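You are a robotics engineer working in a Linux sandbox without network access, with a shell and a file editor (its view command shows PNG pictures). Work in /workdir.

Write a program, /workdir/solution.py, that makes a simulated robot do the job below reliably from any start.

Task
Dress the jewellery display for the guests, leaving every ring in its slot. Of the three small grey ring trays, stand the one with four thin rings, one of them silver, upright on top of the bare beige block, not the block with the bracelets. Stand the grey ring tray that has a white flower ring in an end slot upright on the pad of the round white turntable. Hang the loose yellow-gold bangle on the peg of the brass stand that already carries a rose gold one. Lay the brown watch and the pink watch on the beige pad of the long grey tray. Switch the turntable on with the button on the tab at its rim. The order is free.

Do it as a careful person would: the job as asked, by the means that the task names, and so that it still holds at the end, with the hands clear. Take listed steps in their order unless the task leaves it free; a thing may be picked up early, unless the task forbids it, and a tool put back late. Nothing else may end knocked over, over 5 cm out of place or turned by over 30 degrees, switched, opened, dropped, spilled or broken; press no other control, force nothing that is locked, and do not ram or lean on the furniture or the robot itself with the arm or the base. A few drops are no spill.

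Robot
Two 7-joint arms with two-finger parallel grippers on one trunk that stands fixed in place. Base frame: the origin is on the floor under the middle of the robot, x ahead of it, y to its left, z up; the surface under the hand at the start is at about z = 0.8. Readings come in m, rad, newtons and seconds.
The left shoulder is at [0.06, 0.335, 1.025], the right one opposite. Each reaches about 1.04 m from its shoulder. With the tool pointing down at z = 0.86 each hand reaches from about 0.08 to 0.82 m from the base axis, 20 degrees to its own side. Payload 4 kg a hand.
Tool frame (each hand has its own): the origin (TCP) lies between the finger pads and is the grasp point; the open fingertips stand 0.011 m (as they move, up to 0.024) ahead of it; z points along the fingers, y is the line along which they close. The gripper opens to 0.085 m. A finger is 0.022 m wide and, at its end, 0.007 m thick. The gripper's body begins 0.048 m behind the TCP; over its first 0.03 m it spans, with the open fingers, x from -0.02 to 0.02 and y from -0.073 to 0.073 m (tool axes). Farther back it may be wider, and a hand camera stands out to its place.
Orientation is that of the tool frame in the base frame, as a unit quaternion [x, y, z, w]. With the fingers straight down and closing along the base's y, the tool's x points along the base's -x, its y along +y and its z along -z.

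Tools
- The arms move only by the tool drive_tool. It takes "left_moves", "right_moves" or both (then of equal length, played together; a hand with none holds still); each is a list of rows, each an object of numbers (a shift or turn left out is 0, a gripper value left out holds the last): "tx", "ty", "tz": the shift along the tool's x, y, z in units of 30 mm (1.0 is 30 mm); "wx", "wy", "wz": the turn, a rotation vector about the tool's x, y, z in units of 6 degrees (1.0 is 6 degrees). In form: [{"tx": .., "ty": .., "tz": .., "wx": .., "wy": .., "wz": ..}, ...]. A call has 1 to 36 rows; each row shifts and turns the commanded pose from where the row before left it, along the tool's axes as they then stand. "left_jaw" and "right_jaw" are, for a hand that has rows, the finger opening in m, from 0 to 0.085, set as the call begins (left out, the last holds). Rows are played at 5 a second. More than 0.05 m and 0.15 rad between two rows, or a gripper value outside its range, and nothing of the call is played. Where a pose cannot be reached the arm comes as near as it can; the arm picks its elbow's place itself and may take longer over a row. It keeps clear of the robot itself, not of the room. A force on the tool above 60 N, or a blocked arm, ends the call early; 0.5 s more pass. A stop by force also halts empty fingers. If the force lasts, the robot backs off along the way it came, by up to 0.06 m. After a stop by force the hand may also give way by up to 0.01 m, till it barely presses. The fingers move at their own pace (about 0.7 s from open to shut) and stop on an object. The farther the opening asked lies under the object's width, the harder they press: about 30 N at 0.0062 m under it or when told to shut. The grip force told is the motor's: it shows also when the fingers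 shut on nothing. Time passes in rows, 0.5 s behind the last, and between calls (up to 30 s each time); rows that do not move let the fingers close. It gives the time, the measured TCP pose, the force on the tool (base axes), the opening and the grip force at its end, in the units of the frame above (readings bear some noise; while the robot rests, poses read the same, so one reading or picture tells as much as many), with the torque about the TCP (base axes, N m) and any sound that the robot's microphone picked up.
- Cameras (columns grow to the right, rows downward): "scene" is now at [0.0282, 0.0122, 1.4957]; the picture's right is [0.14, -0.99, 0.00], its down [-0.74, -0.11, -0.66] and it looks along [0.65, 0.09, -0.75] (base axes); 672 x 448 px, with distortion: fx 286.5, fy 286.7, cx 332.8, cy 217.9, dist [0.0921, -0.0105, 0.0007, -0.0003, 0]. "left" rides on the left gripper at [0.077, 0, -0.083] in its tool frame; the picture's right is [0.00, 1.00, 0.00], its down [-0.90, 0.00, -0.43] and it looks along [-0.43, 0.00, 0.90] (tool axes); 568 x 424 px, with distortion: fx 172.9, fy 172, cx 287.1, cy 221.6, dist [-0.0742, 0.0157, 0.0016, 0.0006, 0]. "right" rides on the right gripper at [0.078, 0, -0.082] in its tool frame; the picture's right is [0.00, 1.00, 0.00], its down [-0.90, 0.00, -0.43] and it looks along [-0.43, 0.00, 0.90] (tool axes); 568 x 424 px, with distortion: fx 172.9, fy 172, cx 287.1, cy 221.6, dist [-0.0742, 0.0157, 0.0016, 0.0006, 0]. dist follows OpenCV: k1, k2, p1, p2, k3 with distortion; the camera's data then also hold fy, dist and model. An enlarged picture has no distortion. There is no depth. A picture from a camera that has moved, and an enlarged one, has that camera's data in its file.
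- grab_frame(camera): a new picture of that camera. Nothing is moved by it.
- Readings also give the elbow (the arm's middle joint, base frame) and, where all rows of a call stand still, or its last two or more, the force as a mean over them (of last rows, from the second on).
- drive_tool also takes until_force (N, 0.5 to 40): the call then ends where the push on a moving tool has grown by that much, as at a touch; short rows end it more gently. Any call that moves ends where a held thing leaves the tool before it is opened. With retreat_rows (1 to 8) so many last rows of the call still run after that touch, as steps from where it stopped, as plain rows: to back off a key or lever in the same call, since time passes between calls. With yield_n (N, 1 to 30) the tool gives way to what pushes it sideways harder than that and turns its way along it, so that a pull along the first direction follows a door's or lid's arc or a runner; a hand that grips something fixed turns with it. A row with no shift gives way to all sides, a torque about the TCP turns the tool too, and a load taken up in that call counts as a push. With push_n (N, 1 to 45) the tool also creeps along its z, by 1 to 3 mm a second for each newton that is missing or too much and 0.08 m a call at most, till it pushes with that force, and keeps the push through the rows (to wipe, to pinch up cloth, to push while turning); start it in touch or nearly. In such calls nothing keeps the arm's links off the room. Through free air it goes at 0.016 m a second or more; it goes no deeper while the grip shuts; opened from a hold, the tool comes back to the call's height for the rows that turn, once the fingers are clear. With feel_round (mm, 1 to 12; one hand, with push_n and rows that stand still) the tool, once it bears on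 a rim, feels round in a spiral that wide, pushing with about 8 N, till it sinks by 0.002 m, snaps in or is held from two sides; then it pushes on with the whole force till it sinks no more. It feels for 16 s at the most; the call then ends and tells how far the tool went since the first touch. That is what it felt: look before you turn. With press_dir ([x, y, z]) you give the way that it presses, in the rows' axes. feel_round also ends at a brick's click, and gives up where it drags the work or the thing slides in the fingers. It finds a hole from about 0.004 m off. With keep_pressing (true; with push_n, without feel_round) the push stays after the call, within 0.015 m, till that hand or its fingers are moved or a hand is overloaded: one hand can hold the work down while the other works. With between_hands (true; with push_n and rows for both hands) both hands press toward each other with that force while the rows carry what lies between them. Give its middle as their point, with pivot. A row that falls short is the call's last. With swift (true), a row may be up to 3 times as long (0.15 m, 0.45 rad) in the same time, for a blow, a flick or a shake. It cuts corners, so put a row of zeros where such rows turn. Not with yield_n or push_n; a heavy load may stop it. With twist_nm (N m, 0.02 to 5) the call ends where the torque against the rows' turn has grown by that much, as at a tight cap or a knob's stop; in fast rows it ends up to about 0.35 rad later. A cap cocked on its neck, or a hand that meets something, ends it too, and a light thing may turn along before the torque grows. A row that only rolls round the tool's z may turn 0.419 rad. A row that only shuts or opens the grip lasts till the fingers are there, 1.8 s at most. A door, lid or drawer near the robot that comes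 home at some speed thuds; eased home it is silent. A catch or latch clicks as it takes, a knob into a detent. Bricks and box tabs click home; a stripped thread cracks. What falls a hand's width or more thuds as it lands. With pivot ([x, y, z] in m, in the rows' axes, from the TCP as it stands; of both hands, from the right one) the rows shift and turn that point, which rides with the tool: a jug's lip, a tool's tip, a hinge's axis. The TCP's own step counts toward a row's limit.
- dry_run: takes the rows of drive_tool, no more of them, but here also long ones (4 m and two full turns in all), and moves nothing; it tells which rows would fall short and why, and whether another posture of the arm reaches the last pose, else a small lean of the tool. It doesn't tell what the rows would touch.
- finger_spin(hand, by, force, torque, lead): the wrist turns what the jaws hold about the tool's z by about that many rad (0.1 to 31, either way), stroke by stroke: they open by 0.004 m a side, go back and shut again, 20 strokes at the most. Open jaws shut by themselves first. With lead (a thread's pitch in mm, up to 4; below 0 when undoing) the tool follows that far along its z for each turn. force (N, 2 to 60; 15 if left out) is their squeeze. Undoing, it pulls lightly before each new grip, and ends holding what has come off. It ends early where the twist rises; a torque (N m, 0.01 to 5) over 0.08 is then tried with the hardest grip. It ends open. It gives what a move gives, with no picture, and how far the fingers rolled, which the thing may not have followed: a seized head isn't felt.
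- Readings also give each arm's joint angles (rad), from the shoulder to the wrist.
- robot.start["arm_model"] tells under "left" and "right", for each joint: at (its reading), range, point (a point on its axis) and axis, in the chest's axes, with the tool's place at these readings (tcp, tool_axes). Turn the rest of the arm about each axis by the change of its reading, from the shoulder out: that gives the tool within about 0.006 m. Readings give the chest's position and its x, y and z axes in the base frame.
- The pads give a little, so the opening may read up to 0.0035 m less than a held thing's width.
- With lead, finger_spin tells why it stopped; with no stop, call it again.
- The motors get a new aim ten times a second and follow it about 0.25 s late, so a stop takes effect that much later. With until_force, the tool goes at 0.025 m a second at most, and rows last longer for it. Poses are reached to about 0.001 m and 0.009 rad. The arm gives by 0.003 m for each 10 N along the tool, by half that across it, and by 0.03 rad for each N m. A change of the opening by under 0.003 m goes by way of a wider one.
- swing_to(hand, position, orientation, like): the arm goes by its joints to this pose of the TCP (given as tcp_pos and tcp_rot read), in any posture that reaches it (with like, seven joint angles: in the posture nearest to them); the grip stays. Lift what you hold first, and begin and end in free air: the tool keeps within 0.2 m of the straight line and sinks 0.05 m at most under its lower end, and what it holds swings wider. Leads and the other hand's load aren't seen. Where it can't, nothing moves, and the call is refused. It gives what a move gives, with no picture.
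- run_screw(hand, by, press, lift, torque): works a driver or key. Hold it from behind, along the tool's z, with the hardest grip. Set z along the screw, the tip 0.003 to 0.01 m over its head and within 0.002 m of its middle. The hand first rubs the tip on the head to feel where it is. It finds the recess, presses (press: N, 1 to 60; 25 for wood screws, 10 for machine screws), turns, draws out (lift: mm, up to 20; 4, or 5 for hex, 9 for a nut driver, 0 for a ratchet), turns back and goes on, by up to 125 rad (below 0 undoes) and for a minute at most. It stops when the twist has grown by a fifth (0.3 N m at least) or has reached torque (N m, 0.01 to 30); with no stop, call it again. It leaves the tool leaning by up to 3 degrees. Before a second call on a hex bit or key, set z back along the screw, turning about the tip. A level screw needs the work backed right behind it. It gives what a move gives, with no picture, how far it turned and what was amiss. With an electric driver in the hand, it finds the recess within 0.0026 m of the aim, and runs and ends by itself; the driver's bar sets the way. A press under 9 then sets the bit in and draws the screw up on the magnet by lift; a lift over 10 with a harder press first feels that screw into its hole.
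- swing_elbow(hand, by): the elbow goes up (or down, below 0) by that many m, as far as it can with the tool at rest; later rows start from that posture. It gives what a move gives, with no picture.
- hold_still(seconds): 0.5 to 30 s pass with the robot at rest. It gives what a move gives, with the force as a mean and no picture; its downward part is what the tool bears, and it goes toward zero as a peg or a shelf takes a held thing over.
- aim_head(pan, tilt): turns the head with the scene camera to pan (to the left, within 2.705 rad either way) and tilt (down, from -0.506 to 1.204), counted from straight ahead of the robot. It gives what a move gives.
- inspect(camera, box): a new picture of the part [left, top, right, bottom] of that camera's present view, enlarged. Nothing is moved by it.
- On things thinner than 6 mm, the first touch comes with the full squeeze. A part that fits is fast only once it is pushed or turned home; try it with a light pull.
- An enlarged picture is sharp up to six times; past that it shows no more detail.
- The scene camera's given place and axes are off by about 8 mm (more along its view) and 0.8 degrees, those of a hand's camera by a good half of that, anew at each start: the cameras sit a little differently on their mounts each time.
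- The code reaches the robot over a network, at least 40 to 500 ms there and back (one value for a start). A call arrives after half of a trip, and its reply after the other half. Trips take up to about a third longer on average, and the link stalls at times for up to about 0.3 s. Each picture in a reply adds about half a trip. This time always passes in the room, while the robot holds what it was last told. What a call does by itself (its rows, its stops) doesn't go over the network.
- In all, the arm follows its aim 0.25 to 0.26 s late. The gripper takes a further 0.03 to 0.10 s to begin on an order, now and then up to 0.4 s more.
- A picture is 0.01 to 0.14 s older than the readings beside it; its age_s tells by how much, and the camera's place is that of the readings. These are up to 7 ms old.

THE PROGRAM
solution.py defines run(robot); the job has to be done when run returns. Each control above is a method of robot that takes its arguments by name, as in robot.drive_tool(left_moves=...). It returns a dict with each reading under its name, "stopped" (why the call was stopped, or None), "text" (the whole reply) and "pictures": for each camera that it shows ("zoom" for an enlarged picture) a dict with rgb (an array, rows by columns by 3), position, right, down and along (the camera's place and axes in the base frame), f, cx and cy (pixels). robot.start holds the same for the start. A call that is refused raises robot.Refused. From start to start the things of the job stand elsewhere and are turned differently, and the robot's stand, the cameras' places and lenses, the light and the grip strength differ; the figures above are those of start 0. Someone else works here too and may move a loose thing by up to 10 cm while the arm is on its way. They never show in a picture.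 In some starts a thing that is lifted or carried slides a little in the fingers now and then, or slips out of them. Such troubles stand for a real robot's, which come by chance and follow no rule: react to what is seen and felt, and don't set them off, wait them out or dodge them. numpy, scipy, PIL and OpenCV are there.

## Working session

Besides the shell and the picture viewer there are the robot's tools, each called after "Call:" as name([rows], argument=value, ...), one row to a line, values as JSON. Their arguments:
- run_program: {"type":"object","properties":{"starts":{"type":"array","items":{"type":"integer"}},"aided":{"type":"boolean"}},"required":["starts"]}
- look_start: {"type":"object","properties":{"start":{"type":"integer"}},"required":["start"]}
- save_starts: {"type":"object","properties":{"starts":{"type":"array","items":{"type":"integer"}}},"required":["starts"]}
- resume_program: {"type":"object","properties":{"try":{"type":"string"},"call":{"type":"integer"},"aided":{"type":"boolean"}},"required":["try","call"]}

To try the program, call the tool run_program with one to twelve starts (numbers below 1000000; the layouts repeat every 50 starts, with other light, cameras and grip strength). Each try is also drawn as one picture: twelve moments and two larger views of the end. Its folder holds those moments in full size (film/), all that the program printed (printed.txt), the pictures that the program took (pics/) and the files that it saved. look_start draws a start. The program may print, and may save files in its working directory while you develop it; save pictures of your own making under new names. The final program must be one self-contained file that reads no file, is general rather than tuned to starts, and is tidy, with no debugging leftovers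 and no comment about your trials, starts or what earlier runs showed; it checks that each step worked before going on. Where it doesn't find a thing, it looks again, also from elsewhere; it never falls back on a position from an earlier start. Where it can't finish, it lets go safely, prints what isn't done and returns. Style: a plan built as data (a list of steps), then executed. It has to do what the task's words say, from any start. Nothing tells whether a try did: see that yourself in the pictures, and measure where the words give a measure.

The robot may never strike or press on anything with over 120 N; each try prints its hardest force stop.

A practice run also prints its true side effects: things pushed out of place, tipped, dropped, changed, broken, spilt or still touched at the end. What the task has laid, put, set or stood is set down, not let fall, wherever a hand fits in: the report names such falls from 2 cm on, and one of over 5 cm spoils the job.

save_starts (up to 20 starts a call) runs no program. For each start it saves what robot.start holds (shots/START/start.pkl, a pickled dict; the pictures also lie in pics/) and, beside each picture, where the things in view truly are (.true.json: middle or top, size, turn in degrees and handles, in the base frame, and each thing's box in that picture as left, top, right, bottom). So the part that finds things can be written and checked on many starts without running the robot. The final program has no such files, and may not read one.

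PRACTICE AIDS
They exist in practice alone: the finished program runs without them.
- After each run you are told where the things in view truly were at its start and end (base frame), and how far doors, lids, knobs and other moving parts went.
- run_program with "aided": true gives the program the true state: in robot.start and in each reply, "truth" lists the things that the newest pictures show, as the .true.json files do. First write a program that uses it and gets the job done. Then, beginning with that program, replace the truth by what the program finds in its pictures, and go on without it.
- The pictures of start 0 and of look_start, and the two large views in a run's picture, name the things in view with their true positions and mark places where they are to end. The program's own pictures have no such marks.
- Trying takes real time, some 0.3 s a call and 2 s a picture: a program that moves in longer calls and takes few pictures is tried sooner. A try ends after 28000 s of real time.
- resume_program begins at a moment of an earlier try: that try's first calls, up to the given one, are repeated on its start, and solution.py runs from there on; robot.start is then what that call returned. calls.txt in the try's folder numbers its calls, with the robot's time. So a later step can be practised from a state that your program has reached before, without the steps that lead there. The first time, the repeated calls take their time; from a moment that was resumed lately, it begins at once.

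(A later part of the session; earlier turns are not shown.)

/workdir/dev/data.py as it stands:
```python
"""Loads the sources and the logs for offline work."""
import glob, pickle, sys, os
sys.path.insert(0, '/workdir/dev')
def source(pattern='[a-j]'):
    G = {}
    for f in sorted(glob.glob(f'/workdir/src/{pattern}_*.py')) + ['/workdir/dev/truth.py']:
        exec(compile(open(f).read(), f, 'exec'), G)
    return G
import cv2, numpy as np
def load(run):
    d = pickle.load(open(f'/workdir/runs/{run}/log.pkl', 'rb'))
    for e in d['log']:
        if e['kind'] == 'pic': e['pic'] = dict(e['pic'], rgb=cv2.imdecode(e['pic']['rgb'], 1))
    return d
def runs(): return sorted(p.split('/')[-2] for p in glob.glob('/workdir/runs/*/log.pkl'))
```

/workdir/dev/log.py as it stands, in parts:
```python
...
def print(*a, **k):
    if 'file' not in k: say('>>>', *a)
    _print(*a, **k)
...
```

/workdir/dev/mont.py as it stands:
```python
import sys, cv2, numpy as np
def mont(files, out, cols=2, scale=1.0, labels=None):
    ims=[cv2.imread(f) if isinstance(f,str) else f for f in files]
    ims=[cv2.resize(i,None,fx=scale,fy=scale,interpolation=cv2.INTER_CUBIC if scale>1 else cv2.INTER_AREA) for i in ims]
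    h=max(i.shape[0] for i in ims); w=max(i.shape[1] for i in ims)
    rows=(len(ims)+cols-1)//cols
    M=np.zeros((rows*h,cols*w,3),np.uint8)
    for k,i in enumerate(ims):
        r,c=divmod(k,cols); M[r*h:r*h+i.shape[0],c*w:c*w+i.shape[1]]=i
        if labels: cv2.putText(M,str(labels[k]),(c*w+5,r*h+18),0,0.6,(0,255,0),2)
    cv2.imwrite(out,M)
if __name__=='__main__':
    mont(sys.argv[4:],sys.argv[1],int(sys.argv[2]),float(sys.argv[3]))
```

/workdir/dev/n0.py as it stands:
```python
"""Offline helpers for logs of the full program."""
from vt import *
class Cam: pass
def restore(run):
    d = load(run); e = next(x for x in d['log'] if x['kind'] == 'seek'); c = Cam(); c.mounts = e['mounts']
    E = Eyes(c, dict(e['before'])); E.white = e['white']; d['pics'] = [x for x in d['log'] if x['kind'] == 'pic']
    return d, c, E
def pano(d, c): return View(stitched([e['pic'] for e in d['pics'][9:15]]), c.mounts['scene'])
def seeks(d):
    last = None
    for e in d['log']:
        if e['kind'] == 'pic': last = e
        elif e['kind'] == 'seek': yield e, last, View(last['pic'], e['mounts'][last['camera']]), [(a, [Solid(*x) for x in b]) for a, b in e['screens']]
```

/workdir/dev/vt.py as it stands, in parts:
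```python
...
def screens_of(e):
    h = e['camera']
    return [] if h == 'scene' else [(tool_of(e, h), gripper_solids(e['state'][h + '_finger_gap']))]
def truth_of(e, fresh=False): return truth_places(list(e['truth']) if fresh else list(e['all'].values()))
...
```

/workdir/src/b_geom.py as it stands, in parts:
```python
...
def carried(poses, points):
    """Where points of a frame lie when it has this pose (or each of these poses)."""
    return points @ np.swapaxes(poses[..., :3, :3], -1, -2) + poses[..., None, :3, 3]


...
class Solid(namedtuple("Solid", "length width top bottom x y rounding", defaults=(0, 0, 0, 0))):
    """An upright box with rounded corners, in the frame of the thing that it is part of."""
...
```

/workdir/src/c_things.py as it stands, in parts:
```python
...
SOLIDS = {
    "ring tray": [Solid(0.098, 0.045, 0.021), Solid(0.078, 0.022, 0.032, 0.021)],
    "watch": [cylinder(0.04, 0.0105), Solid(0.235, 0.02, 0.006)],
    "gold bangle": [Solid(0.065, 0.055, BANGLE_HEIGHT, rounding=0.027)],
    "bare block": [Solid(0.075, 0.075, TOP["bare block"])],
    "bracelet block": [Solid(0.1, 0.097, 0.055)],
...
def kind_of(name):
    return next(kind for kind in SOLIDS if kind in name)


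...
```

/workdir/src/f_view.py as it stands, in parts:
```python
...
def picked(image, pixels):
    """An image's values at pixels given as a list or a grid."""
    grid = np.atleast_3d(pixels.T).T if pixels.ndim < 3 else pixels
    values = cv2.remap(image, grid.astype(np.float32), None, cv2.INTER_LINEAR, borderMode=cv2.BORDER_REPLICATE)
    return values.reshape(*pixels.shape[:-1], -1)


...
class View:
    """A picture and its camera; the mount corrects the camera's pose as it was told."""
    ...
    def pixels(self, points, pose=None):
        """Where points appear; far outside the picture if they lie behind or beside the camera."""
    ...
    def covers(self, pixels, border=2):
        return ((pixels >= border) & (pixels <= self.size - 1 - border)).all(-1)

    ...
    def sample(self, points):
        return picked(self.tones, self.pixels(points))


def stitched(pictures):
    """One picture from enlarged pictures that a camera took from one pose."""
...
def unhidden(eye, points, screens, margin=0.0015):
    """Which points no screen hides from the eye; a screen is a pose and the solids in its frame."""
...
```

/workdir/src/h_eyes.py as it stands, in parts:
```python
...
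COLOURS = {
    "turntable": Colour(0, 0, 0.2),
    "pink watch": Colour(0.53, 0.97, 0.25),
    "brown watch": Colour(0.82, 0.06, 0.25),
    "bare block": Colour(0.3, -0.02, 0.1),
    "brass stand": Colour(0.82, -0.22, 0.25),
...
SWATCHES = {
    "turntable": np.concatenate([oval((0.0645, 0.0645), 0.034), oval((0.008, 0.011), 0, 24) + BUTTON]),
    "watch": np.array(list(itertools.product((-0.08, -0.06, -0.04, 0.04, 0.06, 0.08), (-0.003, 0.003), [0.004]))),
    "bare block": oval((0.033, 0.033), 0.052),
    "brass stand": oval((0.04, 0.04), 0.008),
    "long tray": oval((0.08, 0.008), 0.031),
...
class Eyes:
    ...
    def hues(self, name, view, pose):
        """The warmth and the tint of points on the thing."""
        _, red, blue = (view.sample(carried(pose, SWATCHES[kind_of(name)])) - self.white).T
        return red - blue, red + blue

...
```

View /workdir/view/a.png

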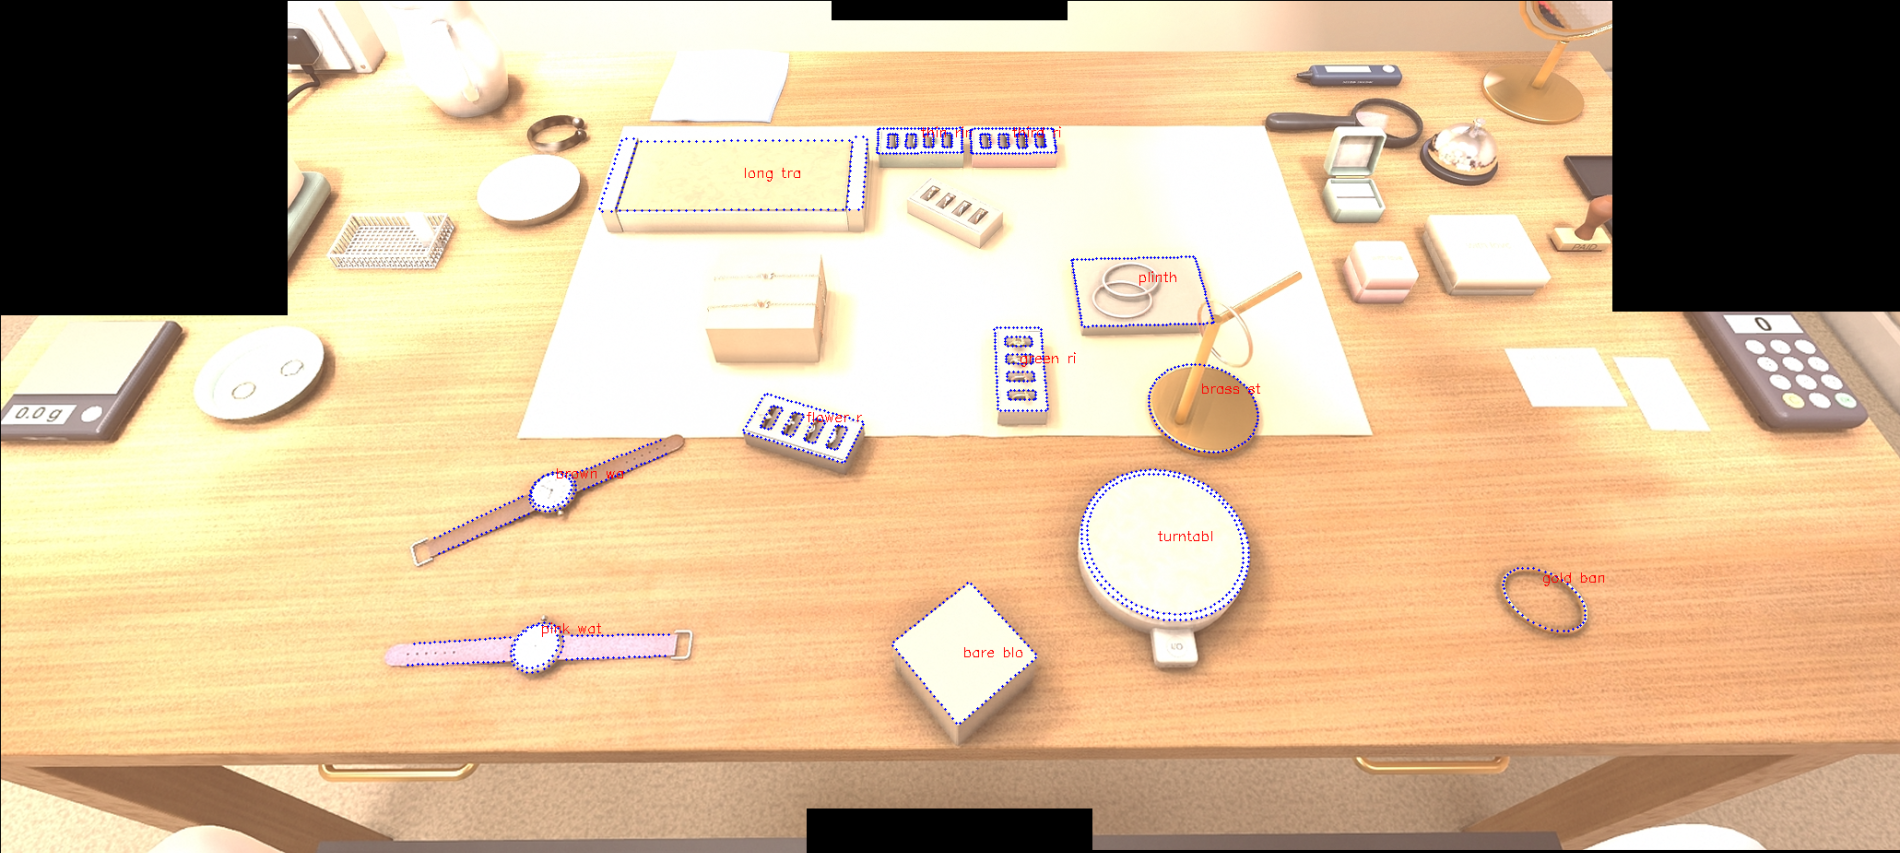

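```bash
cd /workdir/dev; export OMP_NUM_THREADS=1 OPENBLAS_NUM_THREADS=1; cat n27.py n30.py n31.py; python3 n27.py 028_start64 0 1 2 3 4 5 6 7 8
```

```text
import sys
from data import *
d = load(sys.argv[1])
pics = [e for e in d['log'] if e['kind'] == 'pic']
ims = []
for i in map(int, sys.argv[2:]):
    im = cv2.resize(pics[i]['pic']['rgb'], (640, 460))[..., ::-1].copy()
    cv2.putText(im, f"{i} t={pics[i]['state']['time']}", (5, 20), 0, 0.6, (255, 0, 0), 2); ims.append(im)
    c = pics[i]['camera']; c = 'left' if c == 'scene' else c
    print(i, pics[i]['camera'], pics[i]['state'][c + '_tcp_pos'], pics[i]['state'][c + '_tcp_rot'], pics[i]['state'][c + '_finger_gap'], [(t['name'], t['centre'], t['yaw'], t['tilt']) for t in pics[i]['truth'] or [] if t['name'] in ('brown watch', 'watch tray')])
while len(ims) % 3: ims.append(ims[0] * 0)
cv2.imwrite('/workdir/view/a.png', np.vstack([np.hstack(ims[i:i + 3]) for i in range(0, len(ims), 3)]))
"""Exposure of all known starts: the brightness of the runner in each camera."""
from vt import *
import os
starts = {}
for f in glob.glob('/workdir/shots/*/start.pkl'): starts[int(f.split('/')[-2])] = f
for f in sorted(glob.glob('/workdir/runs/*/log.pkl')): starts.setdefault(int(f.split('/')[-2].split('start')[1]), f)
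rows = []
pts = level_grid((0.58, -0.25), (0.85, 0.3), 0.8, 0.01).reshape(-1, 3)
for s, f in sorted(starts.items()):
    d = pickle.load(open(f, 'rb')); d = d.get('start', d)
    if 'pictures' not in d: continue
    row = [s]
    for c in ('scene', 'left', 'right'):
        v = View(d['pictures'][c], np.eye(4)); px = v.pixels(pts); ok = v.covers(px)
        rgb = picked(v.rgb, px[ok]); row += [*np.percentile(rgb, 60, axis=0).astype(int), round(100 * (rgb[:, 1] >= 252).mean())]
    rows.append(row)
rows = np.array(rows); print(len(rows))
for k, c in enumerate(('scene', 'left', 'right')):
    o = rows[np.argsort(-(rows[:, 1 + 4 * k:4 + 4 * k].sum(1)))]
    print(c); print([(int(r[0]), *map(int, r[1 + 4 * k:5 + 4 * k])) for r in o[:14]]); print('  darkest', [(int(r[0]), *map(int, r[1 + 4 * k:4 + 4 * k])) for r in o[-5:]])
"""White of the turntable's rim, and wood, per camera."""
from n0 import *
np.set_printoptions(precision=2, suppress=True, linewidth=200)
seen = set()
for r in runs()[::-1]:
    s = r.split('start')[1]
    if r < '009' or s in seen: continue
    try: d,c,E=restore(r); v=pano(d,c)
    except Exception: continue
    if d['pics'][8]['camera'] != 'scene' or d['pics'][8]['state']['time'] > 100: continue
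    seen.add(s)
    pts = carried(E.places['turntable'], SWATCHES['turntable'][:48]); out = []
    for cam, vs in (('scene', [(v, [])]), *((h, [(View(e['pic'], c.mounts[h]), screens_of(e)) for e in d['pics'][:8] if e['camera'] == h]) for h in SIDE)):
        T, R = [], []
        for w, sc in vs:
            ok = w.covers(w.pixels(pts)) & unhidden(w.pose[:3, 3], pts, sc)
            if ok.any(): T.append(w.sample(pts[ok])); R.append(picked(w.rgb, w.pixels(pts[ok])))
        if T: T, R = np.concatenate(T), np.concatenate(R); m = np.median(T, 0); out.append('%3d %3d %3d w%5.2f t%5.2f' % (*np.median(R, 0), m[1] - m[2], m[1] + m[2]))
    print(r.ljust(12), ' | '.join(out))
0 left [0.4701, 0.2627, 1.0677] [-0.344, 0.939, 0.002, 0.003] 0.0855 [('brown watch', [0.423, 0.336, 0.805], -60.0, 1)]
1 left [0.4529, 0.2995, 1.0696] [0.847, -0.486, 0.184, 0.109] 0.0855 [('brown watch', [0.423, 0.336, 0.805], -60.0, 1)]
2 left [0.4687, 0.3602, 1.069] [0.962, 0.168, 0.215, -0.034] 0.0855 [('brown watch', [0.423, 0.336, 0.805], -60.0, 1)]
3 left [0.3998, 0.3791, 1.0706] [0.707, 0.707, 0.0, -0.002] 0.0855 [('brown watch', [0.423, 0.336, 0.805], -60.0, 1)]
4 right [0.4673, -0.2597, 1.0705] [0.34, 0.94, 0.0, 0.003] 0.0851 [('brown watch', [0.423, 0.336, 0.805], -60.0, 1)]
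5 right [0.4527, -0.3012, 1.0708] [0.847, 0.485, 0.189, -0.107] 0.0851 [('brown watch', [0.423, 0.336, 0.805], -60.0, 1)]
6 right [0.4681, -0.3599, 1.0708] [0.962, -0.169, 0.211, 0.035] 0.0851 [('brown watch', [0.423, 0.336, 0.805], -60.0, 1)]
7 right [0.4011, -0.3809, 1.068] [-0.706, 0.708, -0.002, 0.002] 0.0851 [('brown watch', [0.423, 0.336, 0.805], -60.0, 1)]
8 scene [0.3298, 0.5819, 1.1321] [1.0, 0.002, 0.001, 0.001] 0.0855 [('brown watch', [0.423, 0.336, 0.805], -60.0, 1)]
```

View /workdir/view/a.png

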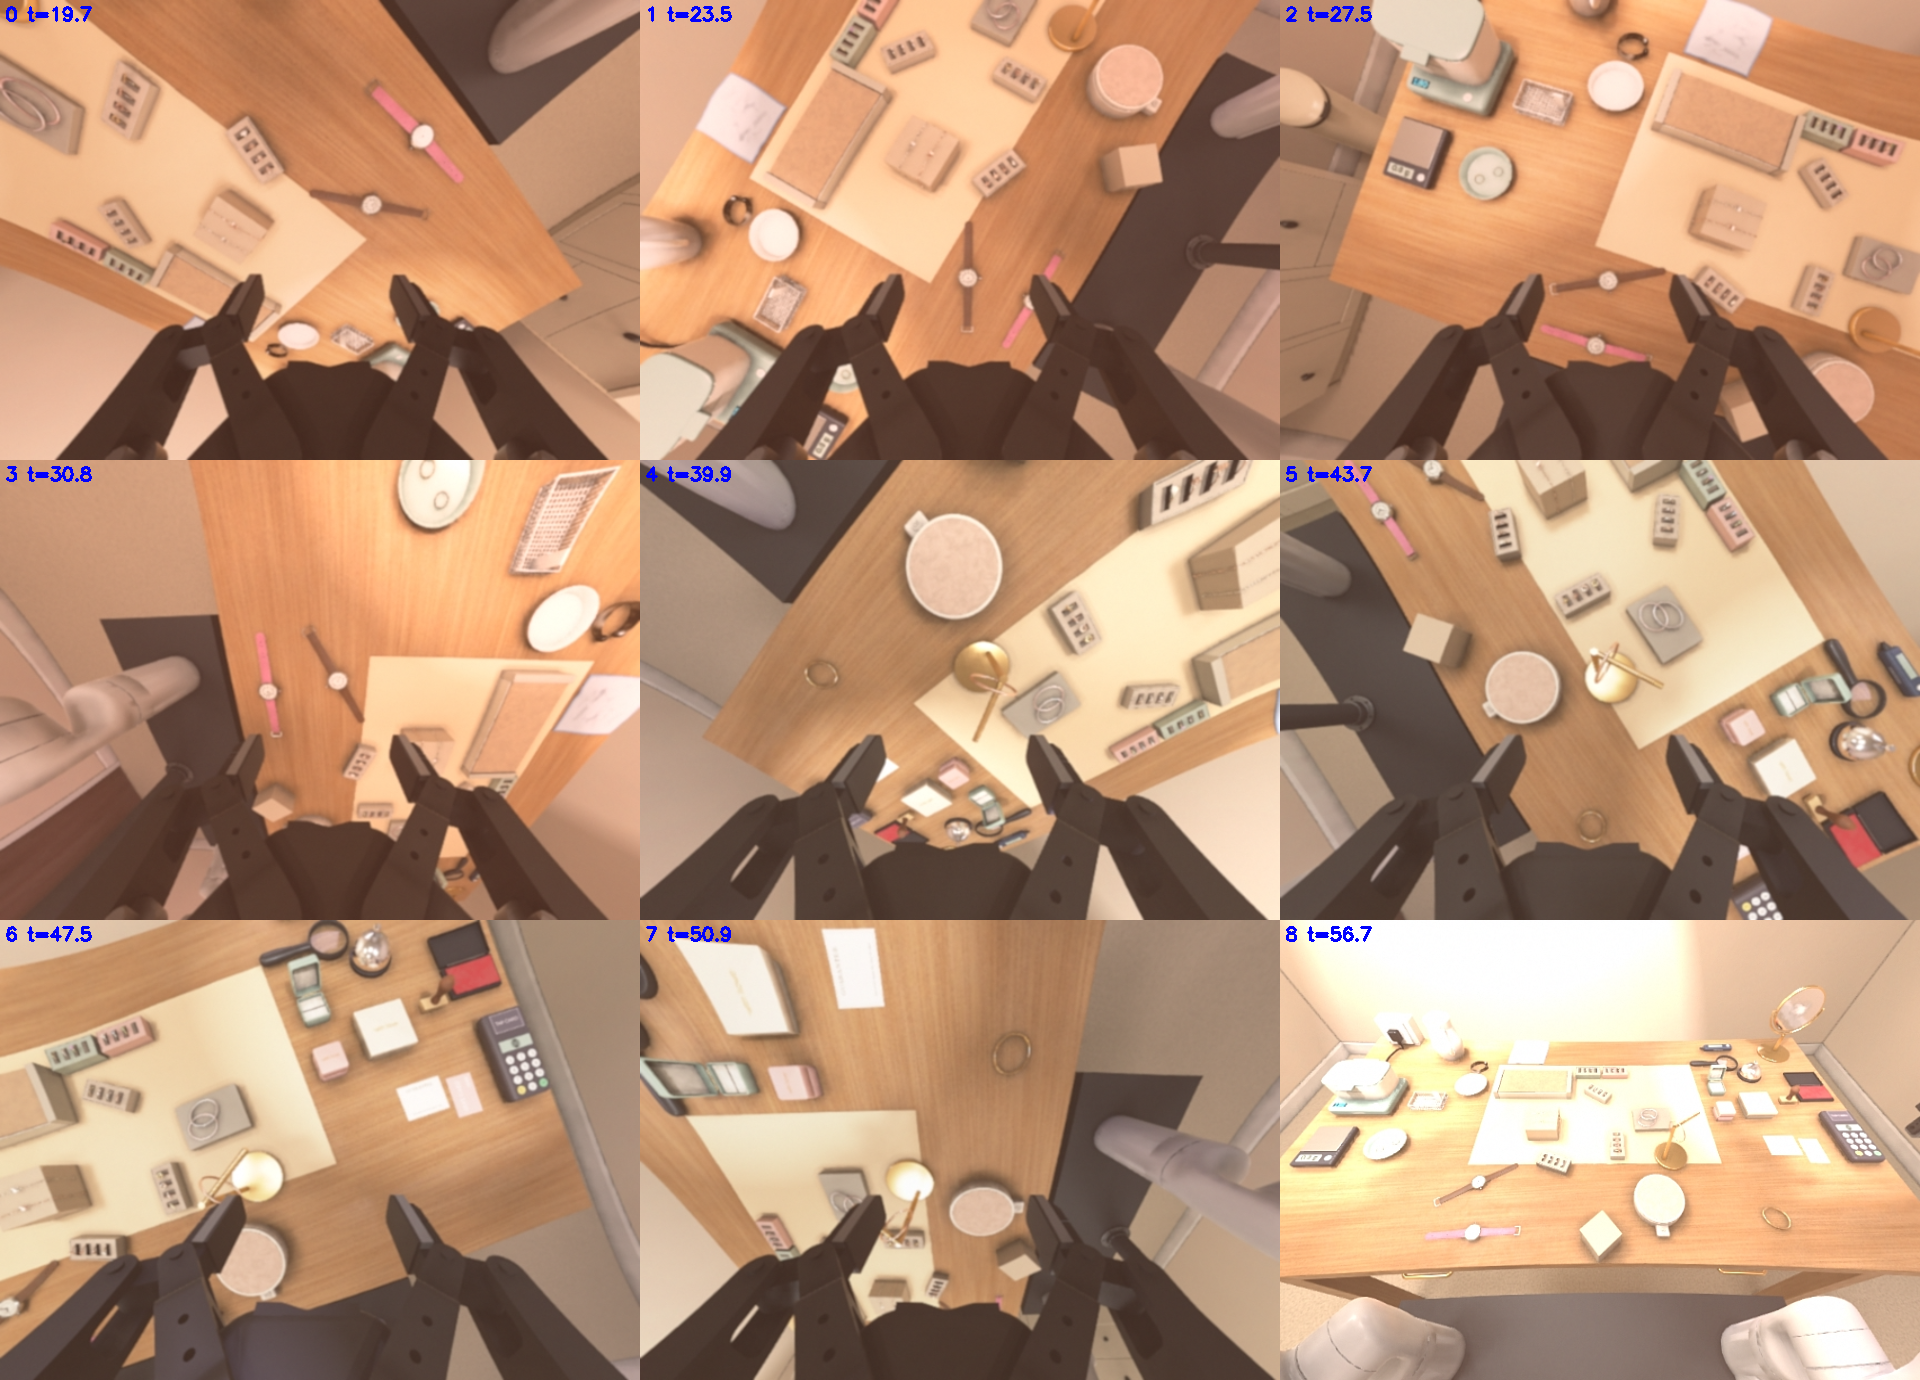

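```bash
cd /workdir/dev; export OMP_NUM_THREADS=1 OPENBLAS_NUM_THREADS=1; cat data.py; cat > n32.py <<'EOF'
"""Caches the survey views of every logged start."""
from n0 import *
seen = {}; 
for r in runs()[::-1]:
    s = int(r.split('start')[1])
    if r < '008' or s in seen: continue
    try: d,c,E=restore(r)
    except Exception: continue
    if len(d['pics']) < 15 or d['pics'][8]['camera'] != 'scene' or d['pics'][8]['state']['time'] > 100 or d['pics'][0]['camera'] != 'left': continue
    P = {**truth_of(d['pics'][-1]), **truth_of(d['pics'][14])}
    seen[s] = r
    pickle.dump(dict(run=r, mounts=c.mounts, truth=P, pano=stitched([e['pic'] for e in d['pics'][9:15]]),
                     views=[(e['camera'], e['pic'], [(a, [tuple(x) for x in b]) for a, b in screens_of(e)]) for e in d['pics'][:8]]), open(f'/workdir/cache/{s}.pkl', 'wb'))
print(len(seen), seen)
EOF
mkdir -p ../cache; time python3 n32.py
```

```text
"""Loads the sources and the logs for offline work."""
import glob, pickle, sys, os
sys.path.insert(0, '/workdir/dev')
def source(pattern='[a-j]'):
    G = {}
    for f in sorted(glob.glob(f'/workdir/src/{pattern}_*.py')) + ['/workdir/dev/truth.py']:
        exec(compile(open(f).read(), f, 'exec'), G)
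    return G
import cv2, numpy as np
def load(run):
    d = pickle.load(open(f'/workdir/runs/{run}/log.pkl', 'rb'))
    for e in d['log']:
        if e['kind'] == 'pic': e['pic'] = dict(e['pic'], rgb=cv2.imdecode(e['pic']['rgb'], 1))
    return d
def runs(): return sorted(p.split('/')[-2] for p in glob.glob('/workdir/runs/*/log.pkl'))
43 {78: '028_start78', 76: '028_start76', 70: '028_start70', 64: '028_start64', 63: '028_start63', 20: '028_start20', 61: '026_start61', 60: '026_start60', 59: '026_start59', 57: '026_start57', 56: '026_start56', 51: '026_start51', 25: '026_start25', 29: '025_start29', 27: '025_start27', 24: '025_start24', 23: '025_start23', 22: '025_start22', 21: '025_start21', 4: '024_start4', 52: '018_start52', 18: '018_start18', 16: '018_start16', 13: '018_start13', 11: '018_start11', 55: '017_start55', 54: '017_start54', 19: '017_start19', 17: '017_start17', 15: '017_start15', 14: '017_start14', 12: '017_start12', 10: '017_start10', 9: '009_start9', 7: '009_start7', 58: '009_start58', 5: '009_start5', 3: '009_start3', 2: '009_start2', 8: '008_start8', 6: '008_start6', 1: '008_start1', 0: '008_start0'}
real	2m11.433s
user	1m55.403s
sys	0m4.975s
```

```bash
cd /workdir/dev; export OMP_NUM_THREADS=1 OPENBLAS_NUM_THREADS=1; cat > sv.py <<'EOF'
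"""Cached survey views."""
from vt import *
np.set_printoptions(precision=2, suppress=True, linewidth=220)
def cached(): return sorted(int(f.split('/')[-1][:-4]) for f in glob.glob('/workdir/cache/*.pkl'))
def raw(s): return pickle.load(open(f'/workdir/cache/{s}.pkl', 'rb'))
EOF
cat > n33.py <<'EOF'
from sv import *
out = {}
for s in cached():
    d = raw(s); P = d['truth']; m = d['mounts']
    views = [('scene', View(d['pano'], m['scene']), [])] + [(c, View(p, m[c]), [(a, [Solid(*x) for x in b]) for a, b in sc]) for c, p, sc in d['views']]
    for n, pose in P.items():
        if n == 'bracelet block' : pass
        pts = carried(pose, SWATCHES[kind_of(n)][:48] if n == 'turntable' else SWATCHES[kind_of(n)])
        oth = [(p, SOLIDS[kind_of(k)]) for k, p in P.items() if k != n]
        for cam in ('scene', 'left', 'right'):
            T, R = [], []
            for c, v, sc in views:
                if c != cam: continue
                ok = v.covers(v.pixels(pts)) & unhidden(v.pose[:3, 3], pts, sc + oth)
                if ok.any(): T.append(v.sample(pts[ok])); R.append(picked(v.rgb, v.pixels(pts[ok])))
            if T and sum(map(len, T)) >= 8:
                T, R = np.concatenate(T), np.concatenate(R); out[s, cam, n] = (np.median(T[:, 1] - T[:, 2]), np.median(T[:, 1] + T[:, 2]), (R.max(1) > 250).mean(), (R[:, 1] > 250).mean())
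pickle.dump(out, open('/workdir/cache/hues.dat', 'wb'))
names = list(COLOURS)
for cam in ('scene', 'left', 'right'):
    print(cam)
    res = {}
    for s in cached():
        ns = [n for n in names if (s, cam, n) in out and out[s, cam, n][2] < 0.3]
        w = np.median([np.subtract(out[s, cam, n][:2], COLOURS[n][:2]) for n in ns], 0)
        for n in ns: res.setdefault(n, []).append(np.subtract(out[s, cam, n][:2], w))
        res.setdefault('white', []).append(w)
    for n, v in res.items(): v = np.array(v); print('  ', n.ljust(18), len(v), 'own', COLOURS[n][:2] if n in COLOURS else '', 'med', np.median(v, 0), 'min', v.min(0), 'max', v.max(0))
for s in cached():
    for cam in ('scene', 'left', 'right'):
        cl = {n[:7]: (round(out[s, cam, n][2], 1), round(out[s, cam, n][3], 1)) for n in names if (s, cam, n) in out and out[s, cam, n][2] > 0.3}
        if cl: print(s, cam, {k: tuple(map(float, v)) for k, v in cl.items()})
EOF
time python3 n33.py
```

```text
scene
   turntable          33 own (0, 0) med [0.06 0.  ] min [-0.12 -0.04] max [0.12 0.08]
   pink watch         38 own (0.53, 0.97) med [0.5  0.94] min [0.35 0.74] max [0.64 1.07]
   brown watch        43 own (0.82, 0.06) med [0.78 0.08] min [ 0.66 -0.02] max [0.96 0.18]
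   bare block         38 own (0.3, -0.02) med [ 0.33 -0.05] min [ 0.15 -0.1 ] max [0.49 0.04]
   brass stand        39 own (0.82, -0.22) med [ 0.9  -0.15] min [-0.04 -0.32] max [1.12 0.01]
   long tray          42 own (0.67, -0.07) med [ 0.63 -0.06] min [ 0.54 -0.13] max [ 0.77 -0.01]
   gold bangle        43 own (0.97, -0.13) med [ 1.   -0.13] min [ 0.8  -0.21] max [ 1.14 -0.06]
   green ring tray    13 own (0.06, -0.18) med [ 0.06 -0.18] min [ 0.02 -0.2 ] max [ 0.1  -0.12]
   thin ring tray     39 own (0.24, 0.0) med [ 0.25 -0.01] min [ 0.2  -0.06] max [0.38 0.04]
   flower ring tray   40 own (0.24, 0.0) med [ 0.25 -0.  ] min [ 0.15 -0.03] max [0.31 0.07]
   third ring tray    40 own (0.24, 0.0) med [0.24 0.01] min [ 0.13 -0.03] max [0.28 0.06]
   bracelet block     38 own (0.36, -0.08) med [ 0.35 -0.08] min [ 0.31 -0.14] max [ 0.44 -0.05]
   plinth             29 own (0.1, 0.05) med [0.04 0.06] min [-0.06 -0.02] max [0.18 0.14]
   white              43 own  med [0.16 0.09] min [-0.1  -0.06] max [0.4  0.18]
   pink ring tray     1 own (0.27, 0.22) med [0.27 0.17] min [0.27 0.17] max [0.27 0.17]
left
   turntable          38 own (0, 0) med [0.19 0.04] min [ 0. -0.] max [0.29 0.09]
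   pink watch         43 own (0.53, 0.97) med [0.53 0.96] min [0.4  0.88] max [0.66 1.09]
   brown watch        43 own (0.82, 0.06) med [0.77 0.07] min [0.64 0.  ] max [0.91 0.14]
   bare block         43 own (0.3, -0.02) med [ 0.33 -0.05] min [ 0.15 -0.08] max [0.48 0.02]
   brass stand        13 own (0.82, -0.22) med [ 1.03 -0.19] min [ 0.4  -0.35] max [ 1.22 -0.07]
   long tray          43 own (0.67, -0.07) med [ 0.61 -0.05] min [ 0.54 -0.16] max [0.69 0.  ]
   green ring tray    13 own (0.06, -0.18) med [ 0.05 -0.15] min [-0.01 -0.18] max [ 0.13 -0.1 ]
   thin ring tray     43 own (0.24, 0.0) med [ 0.25 -0.01] min [ 0.15 -0.06] max [0.31 0.03]
   flower ring tray   42 own (0.24, 0.0) med [ 0.24 -0.01] min [ 0.19 -0.06] max [0.3  0.06]
   third ring tray    42 own (0.24, 0.0) med [ 0.24 -0.  ] min [ 0.14 -0.02] max [0.27 0.04]
   bracelet block     43 own (0.36, -0.08) med [ 0.34 -0.07] min [ 0.26 -0.12] max [ 0.42 -0.04]
   plinth             30 own (0.1, 0.05) med [0.12 0.03] min [ 0.05 -0.03] max [0.19 0.07]
   white              43 own  med [0.21 0.1 ] min [-0.12 -0.02] max [0.57 0.18]
   gold bangle        28 own (0.97, -0.13) med [ 0.94 -0.11] min [ 0.77 -0.18] max [ 1.06 -0.04]
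   pink ring tray     1 own (0.27, 0.22) med [ 0.46 -0.15] min [ 0.46 -0.15] max [ 0.46 -0.15]
right
   turntable          35 own (0, 0) med [0.13 0.03] min [ 0. -0.] max [0.21 0.09]
   pink watch         32 own (0.53, 0.97) med [0.54 0.96] min [0.42 0.84] max [0.65 1.1 ]
   bare block         41 own (0.3, -0.02) med [ 0.33 -0.05] min [ 0.15 -0.09] max [0.47 0.03]
   brass stand        38 own (0.82, -0.22) med [ 0.84 -0.23] min [ 0.4  -0.41] max [ 1.06 -0.14]
   gold bangle        43 own (0.97, -0.13) med [ 0.87 -0.07] min [ 0.59 -0.12] max [0.97 0.02]
   green ring tray    13 own (0.06, -0.18) med [ 0.06 -0.16] min [ 0.02 -0.2 ] max [ 0.12 -0.13]
   thin ring tray     40 own (0.24, 0.0) med [ 0.25 -0.01] min [ 0.21 -0.06] max [0.33 0.03]
   flower ring tray   40 own (0.24, 0.0) med [ 0.24 -0.01] min [ 0.15 -0.05] max [0.28 0.09]
   third ring tray    40 own (0.24, 0.0) med [0.22 0.01] min [ 0.12 -0.01] max [0.26 0.06]
   bracelet block     30 own (0.36, -0.08) med [ 0.33 -0.08] min [ 0.26 -0.12] max [ 0.39 -0.05]
   plinth             30 own (0.1, 0.05) med [0.11 0.02] min [ 0.03 -0.03] max [0.19 0.07]
   white              43 own  med [0.16 0.07] min [-0.4  -0.11] max [0.44 0.19]
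   brown watch        24 own (0.82, 0.06) med [0.85 0.05] min [0.72 0.01] max [0.92 0.12]
   long tray          24 own (0.67, -0.07) med [ 0.6  -0.05] min [ 0.54 -0.09] max [ 0.69 -0.01]
   pink ring tray     2 own (0.27, 0.22) med [0.38 0.01] min [ 0.34 -0.14] max [0.42 0.17]
1 right {'turntab': (0.5, 0.0)}
2 scene {'brass s': (0.3, 0.0)}
2 right {'turntab': (0.9, 0.3), 'brass s': (0.5, 0.1), 'bracele': (0.4, 0.0)}
5 scene {'turntab': (0.8, 0.2), 'brass s': (0.4, 0.2)}
7 scene {'turntab': (0.4, 0.1)}
7 right {'brass s': (0.6, 0.0)}
10 left {'turntab': (0.8, 0.0), 'flower ': (0.4, 0.0)}
12 scene {'turntab': (1.0, 1.0), 'pink wa': (1.0, 0.0), 'bare bl': (1.0, 0.0), 'flower ': (0.8, 0.1), 'third r': (0.5, 0.0), 'bracele': (0.9, 0.0)}
14 scene {'turntab': (0.5, 0.0), 'brass s': (0.6, 0.4)}
16 scene {'turntab': (1.0, 0.1), 'pink wa': (0.9, 0.0), 'bare bl': (0.4, 0.0), 'thin ri': (0.9, 0.0), 'flower ': (0.8, 0.0), 'bracele': (0.9, 0.0)}
16 right {'turntab': (0.8, 0.1), 'brass s': (0.3, 0.1), 'third r': (0.3, 0.0)}
17 scene {'turntab': (0.7, 0.0)}
18 left {'turntab': (0.5, 0.1)}
24 left {'turntab': (0.5, 0.0)}
25 right {'turntab': (0.7, 0.2), 'pink wa': (0.7, 0.0), 'bare bl': (1.0, 0.0), 'thin ri': (0.5, 0.0), 'flower ': (0.4, 0.0), 'third r': (0.5, 0.0)}
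27 scene {'turntab': (1.0, 0.0), 'pink wa': (0.9, 0.0), 'bare bl': (0.7, 0.0), 'thin ri': (0.8, 0.0), 'bracele': (0.9, 0.0)}
27 right {'turntab': (0.5, 0.4)}
29 left {'turntab': (0.9, 0.0)}
51 right {'turntab': (0.8, 0.3), 'bare bl': (0.4, 0.0)}
52 left {'pink ri': (0.8, 0.0)}
55 right {'turntab': (0.5, 0.0)}
56 right {'turntab': (0.5, 0.0), 'brass s': (0.8, 0.2), 'thin ri': (0.3, 0.0), 'flower ': (0.3, 0.0)}
58 scene {'turntab': (0.6, 0.0)}
59 scene {'turntab': (1.0, 1.0), 'pink wa': (0.4, 0.0), 'bare bl': (1.0, 0.0), 'brass s': (1.0, 0.8), 'thin ri': (0.9, 0.0), 'third r': (0.7, 0.0), 'bracele': (0.6, 0.0)}
63 left {'brass s': (1.0, 0.0)}
64 scene {'turntab': (1.0, 1.0), 'pink wa': (0.9, 0.0), 'bare bl': (1.0, 1.0), 'long tr': (1.0, 0.8), 'pink ri': (0.8, 0.8), 'thin ri': (1.0, 1.0), 'flower ': (1.0, 1.0), 'bracele': (1.0, 1.0), 'plinth': (0.9, 0.1)}
64 left {'turntab': (0.4, 0.0)}
64 right {'brass s': (0.4, 0.2)}
real	0m27.007s
user	0m23.753s
sys	0m0.675s
```

```bash
cd /workdir/dev; export OMP_NUM_THREADS=1 OPENBLAS_NUM_THREADS=1; cat ed.py; cat n16.py; grep -h "stock missing" ../runs/0[12][5-8]_*/trace.txt | sed -E 's/^ *[0-9.]+ //' | sort | uniq -c; grep -n "View(" ../src/*.py | cut -c1-160
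```

```text
def sub(f, a, b):
    f = '/workdir/src/' + f; s = open(f).read(); assert s.count(a) == 1, (f, a, s.count(a)); open(f, 'w').write(s.replace(a, b))
from n0 import *
S=pickle.load(open('/tmp/pegs.pkl','rb'))
for run,cam,pic,mount,sc,T,st,on,w in S:
    if cam=='scene':
        E=Eyes(None,{'brass stand':st}); E.white=w; v=View(pic,mount); f=sorted(E.on_peg(v,[]),key=lambda x:-x.score)[:1]; peg=inverse(st@shifted(z=PEG_HEIGHT))
        if f:
            p=f[0].pose; _,r,b=(v.sample(carried(p,oval((0.031,0.026),0.003)))-w).T
            print(run,on,round(f[0].score,2),f[0].count,np.round(1000*(peg@p@shifted(z=0.003))[:3,3]),np.round(1000*(peg@T@shifted(z=0.003))[:3,3]) if on else '','w %.2f t %.2f'%(np.median(r-b),np.median(r+b)))
        elif on: print(run,'NONE',unit((peg@v.pose)[:3,3]).round(2),np.round(1000*(peg@T@shifted(z=0.003))[:3,3]))
      5 stock missing ['bracelet block']
      2 stock missing ['green ring tray', 'third ring tray']
      2 stock missing ['pink ring tray', 'bracelet block']
     75 stock missing []
../src/f_view.py:101:        self.wide = {name: View(picture, np.eye(4)) for name, picture in robot.start["pictures"].items()}
../src/f_view.py:110:        self.wide[camera] = View(self.robot.grab_frame(camera=camera)["pictures"][camera], self.mounts[camera])
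../src/f_view.py:123:        return View(self.enlarged(camera, points), self.mounts[camera])
../src/f_view.py:129:        return View(stitched(pictures), self.mounts["scene"])
```

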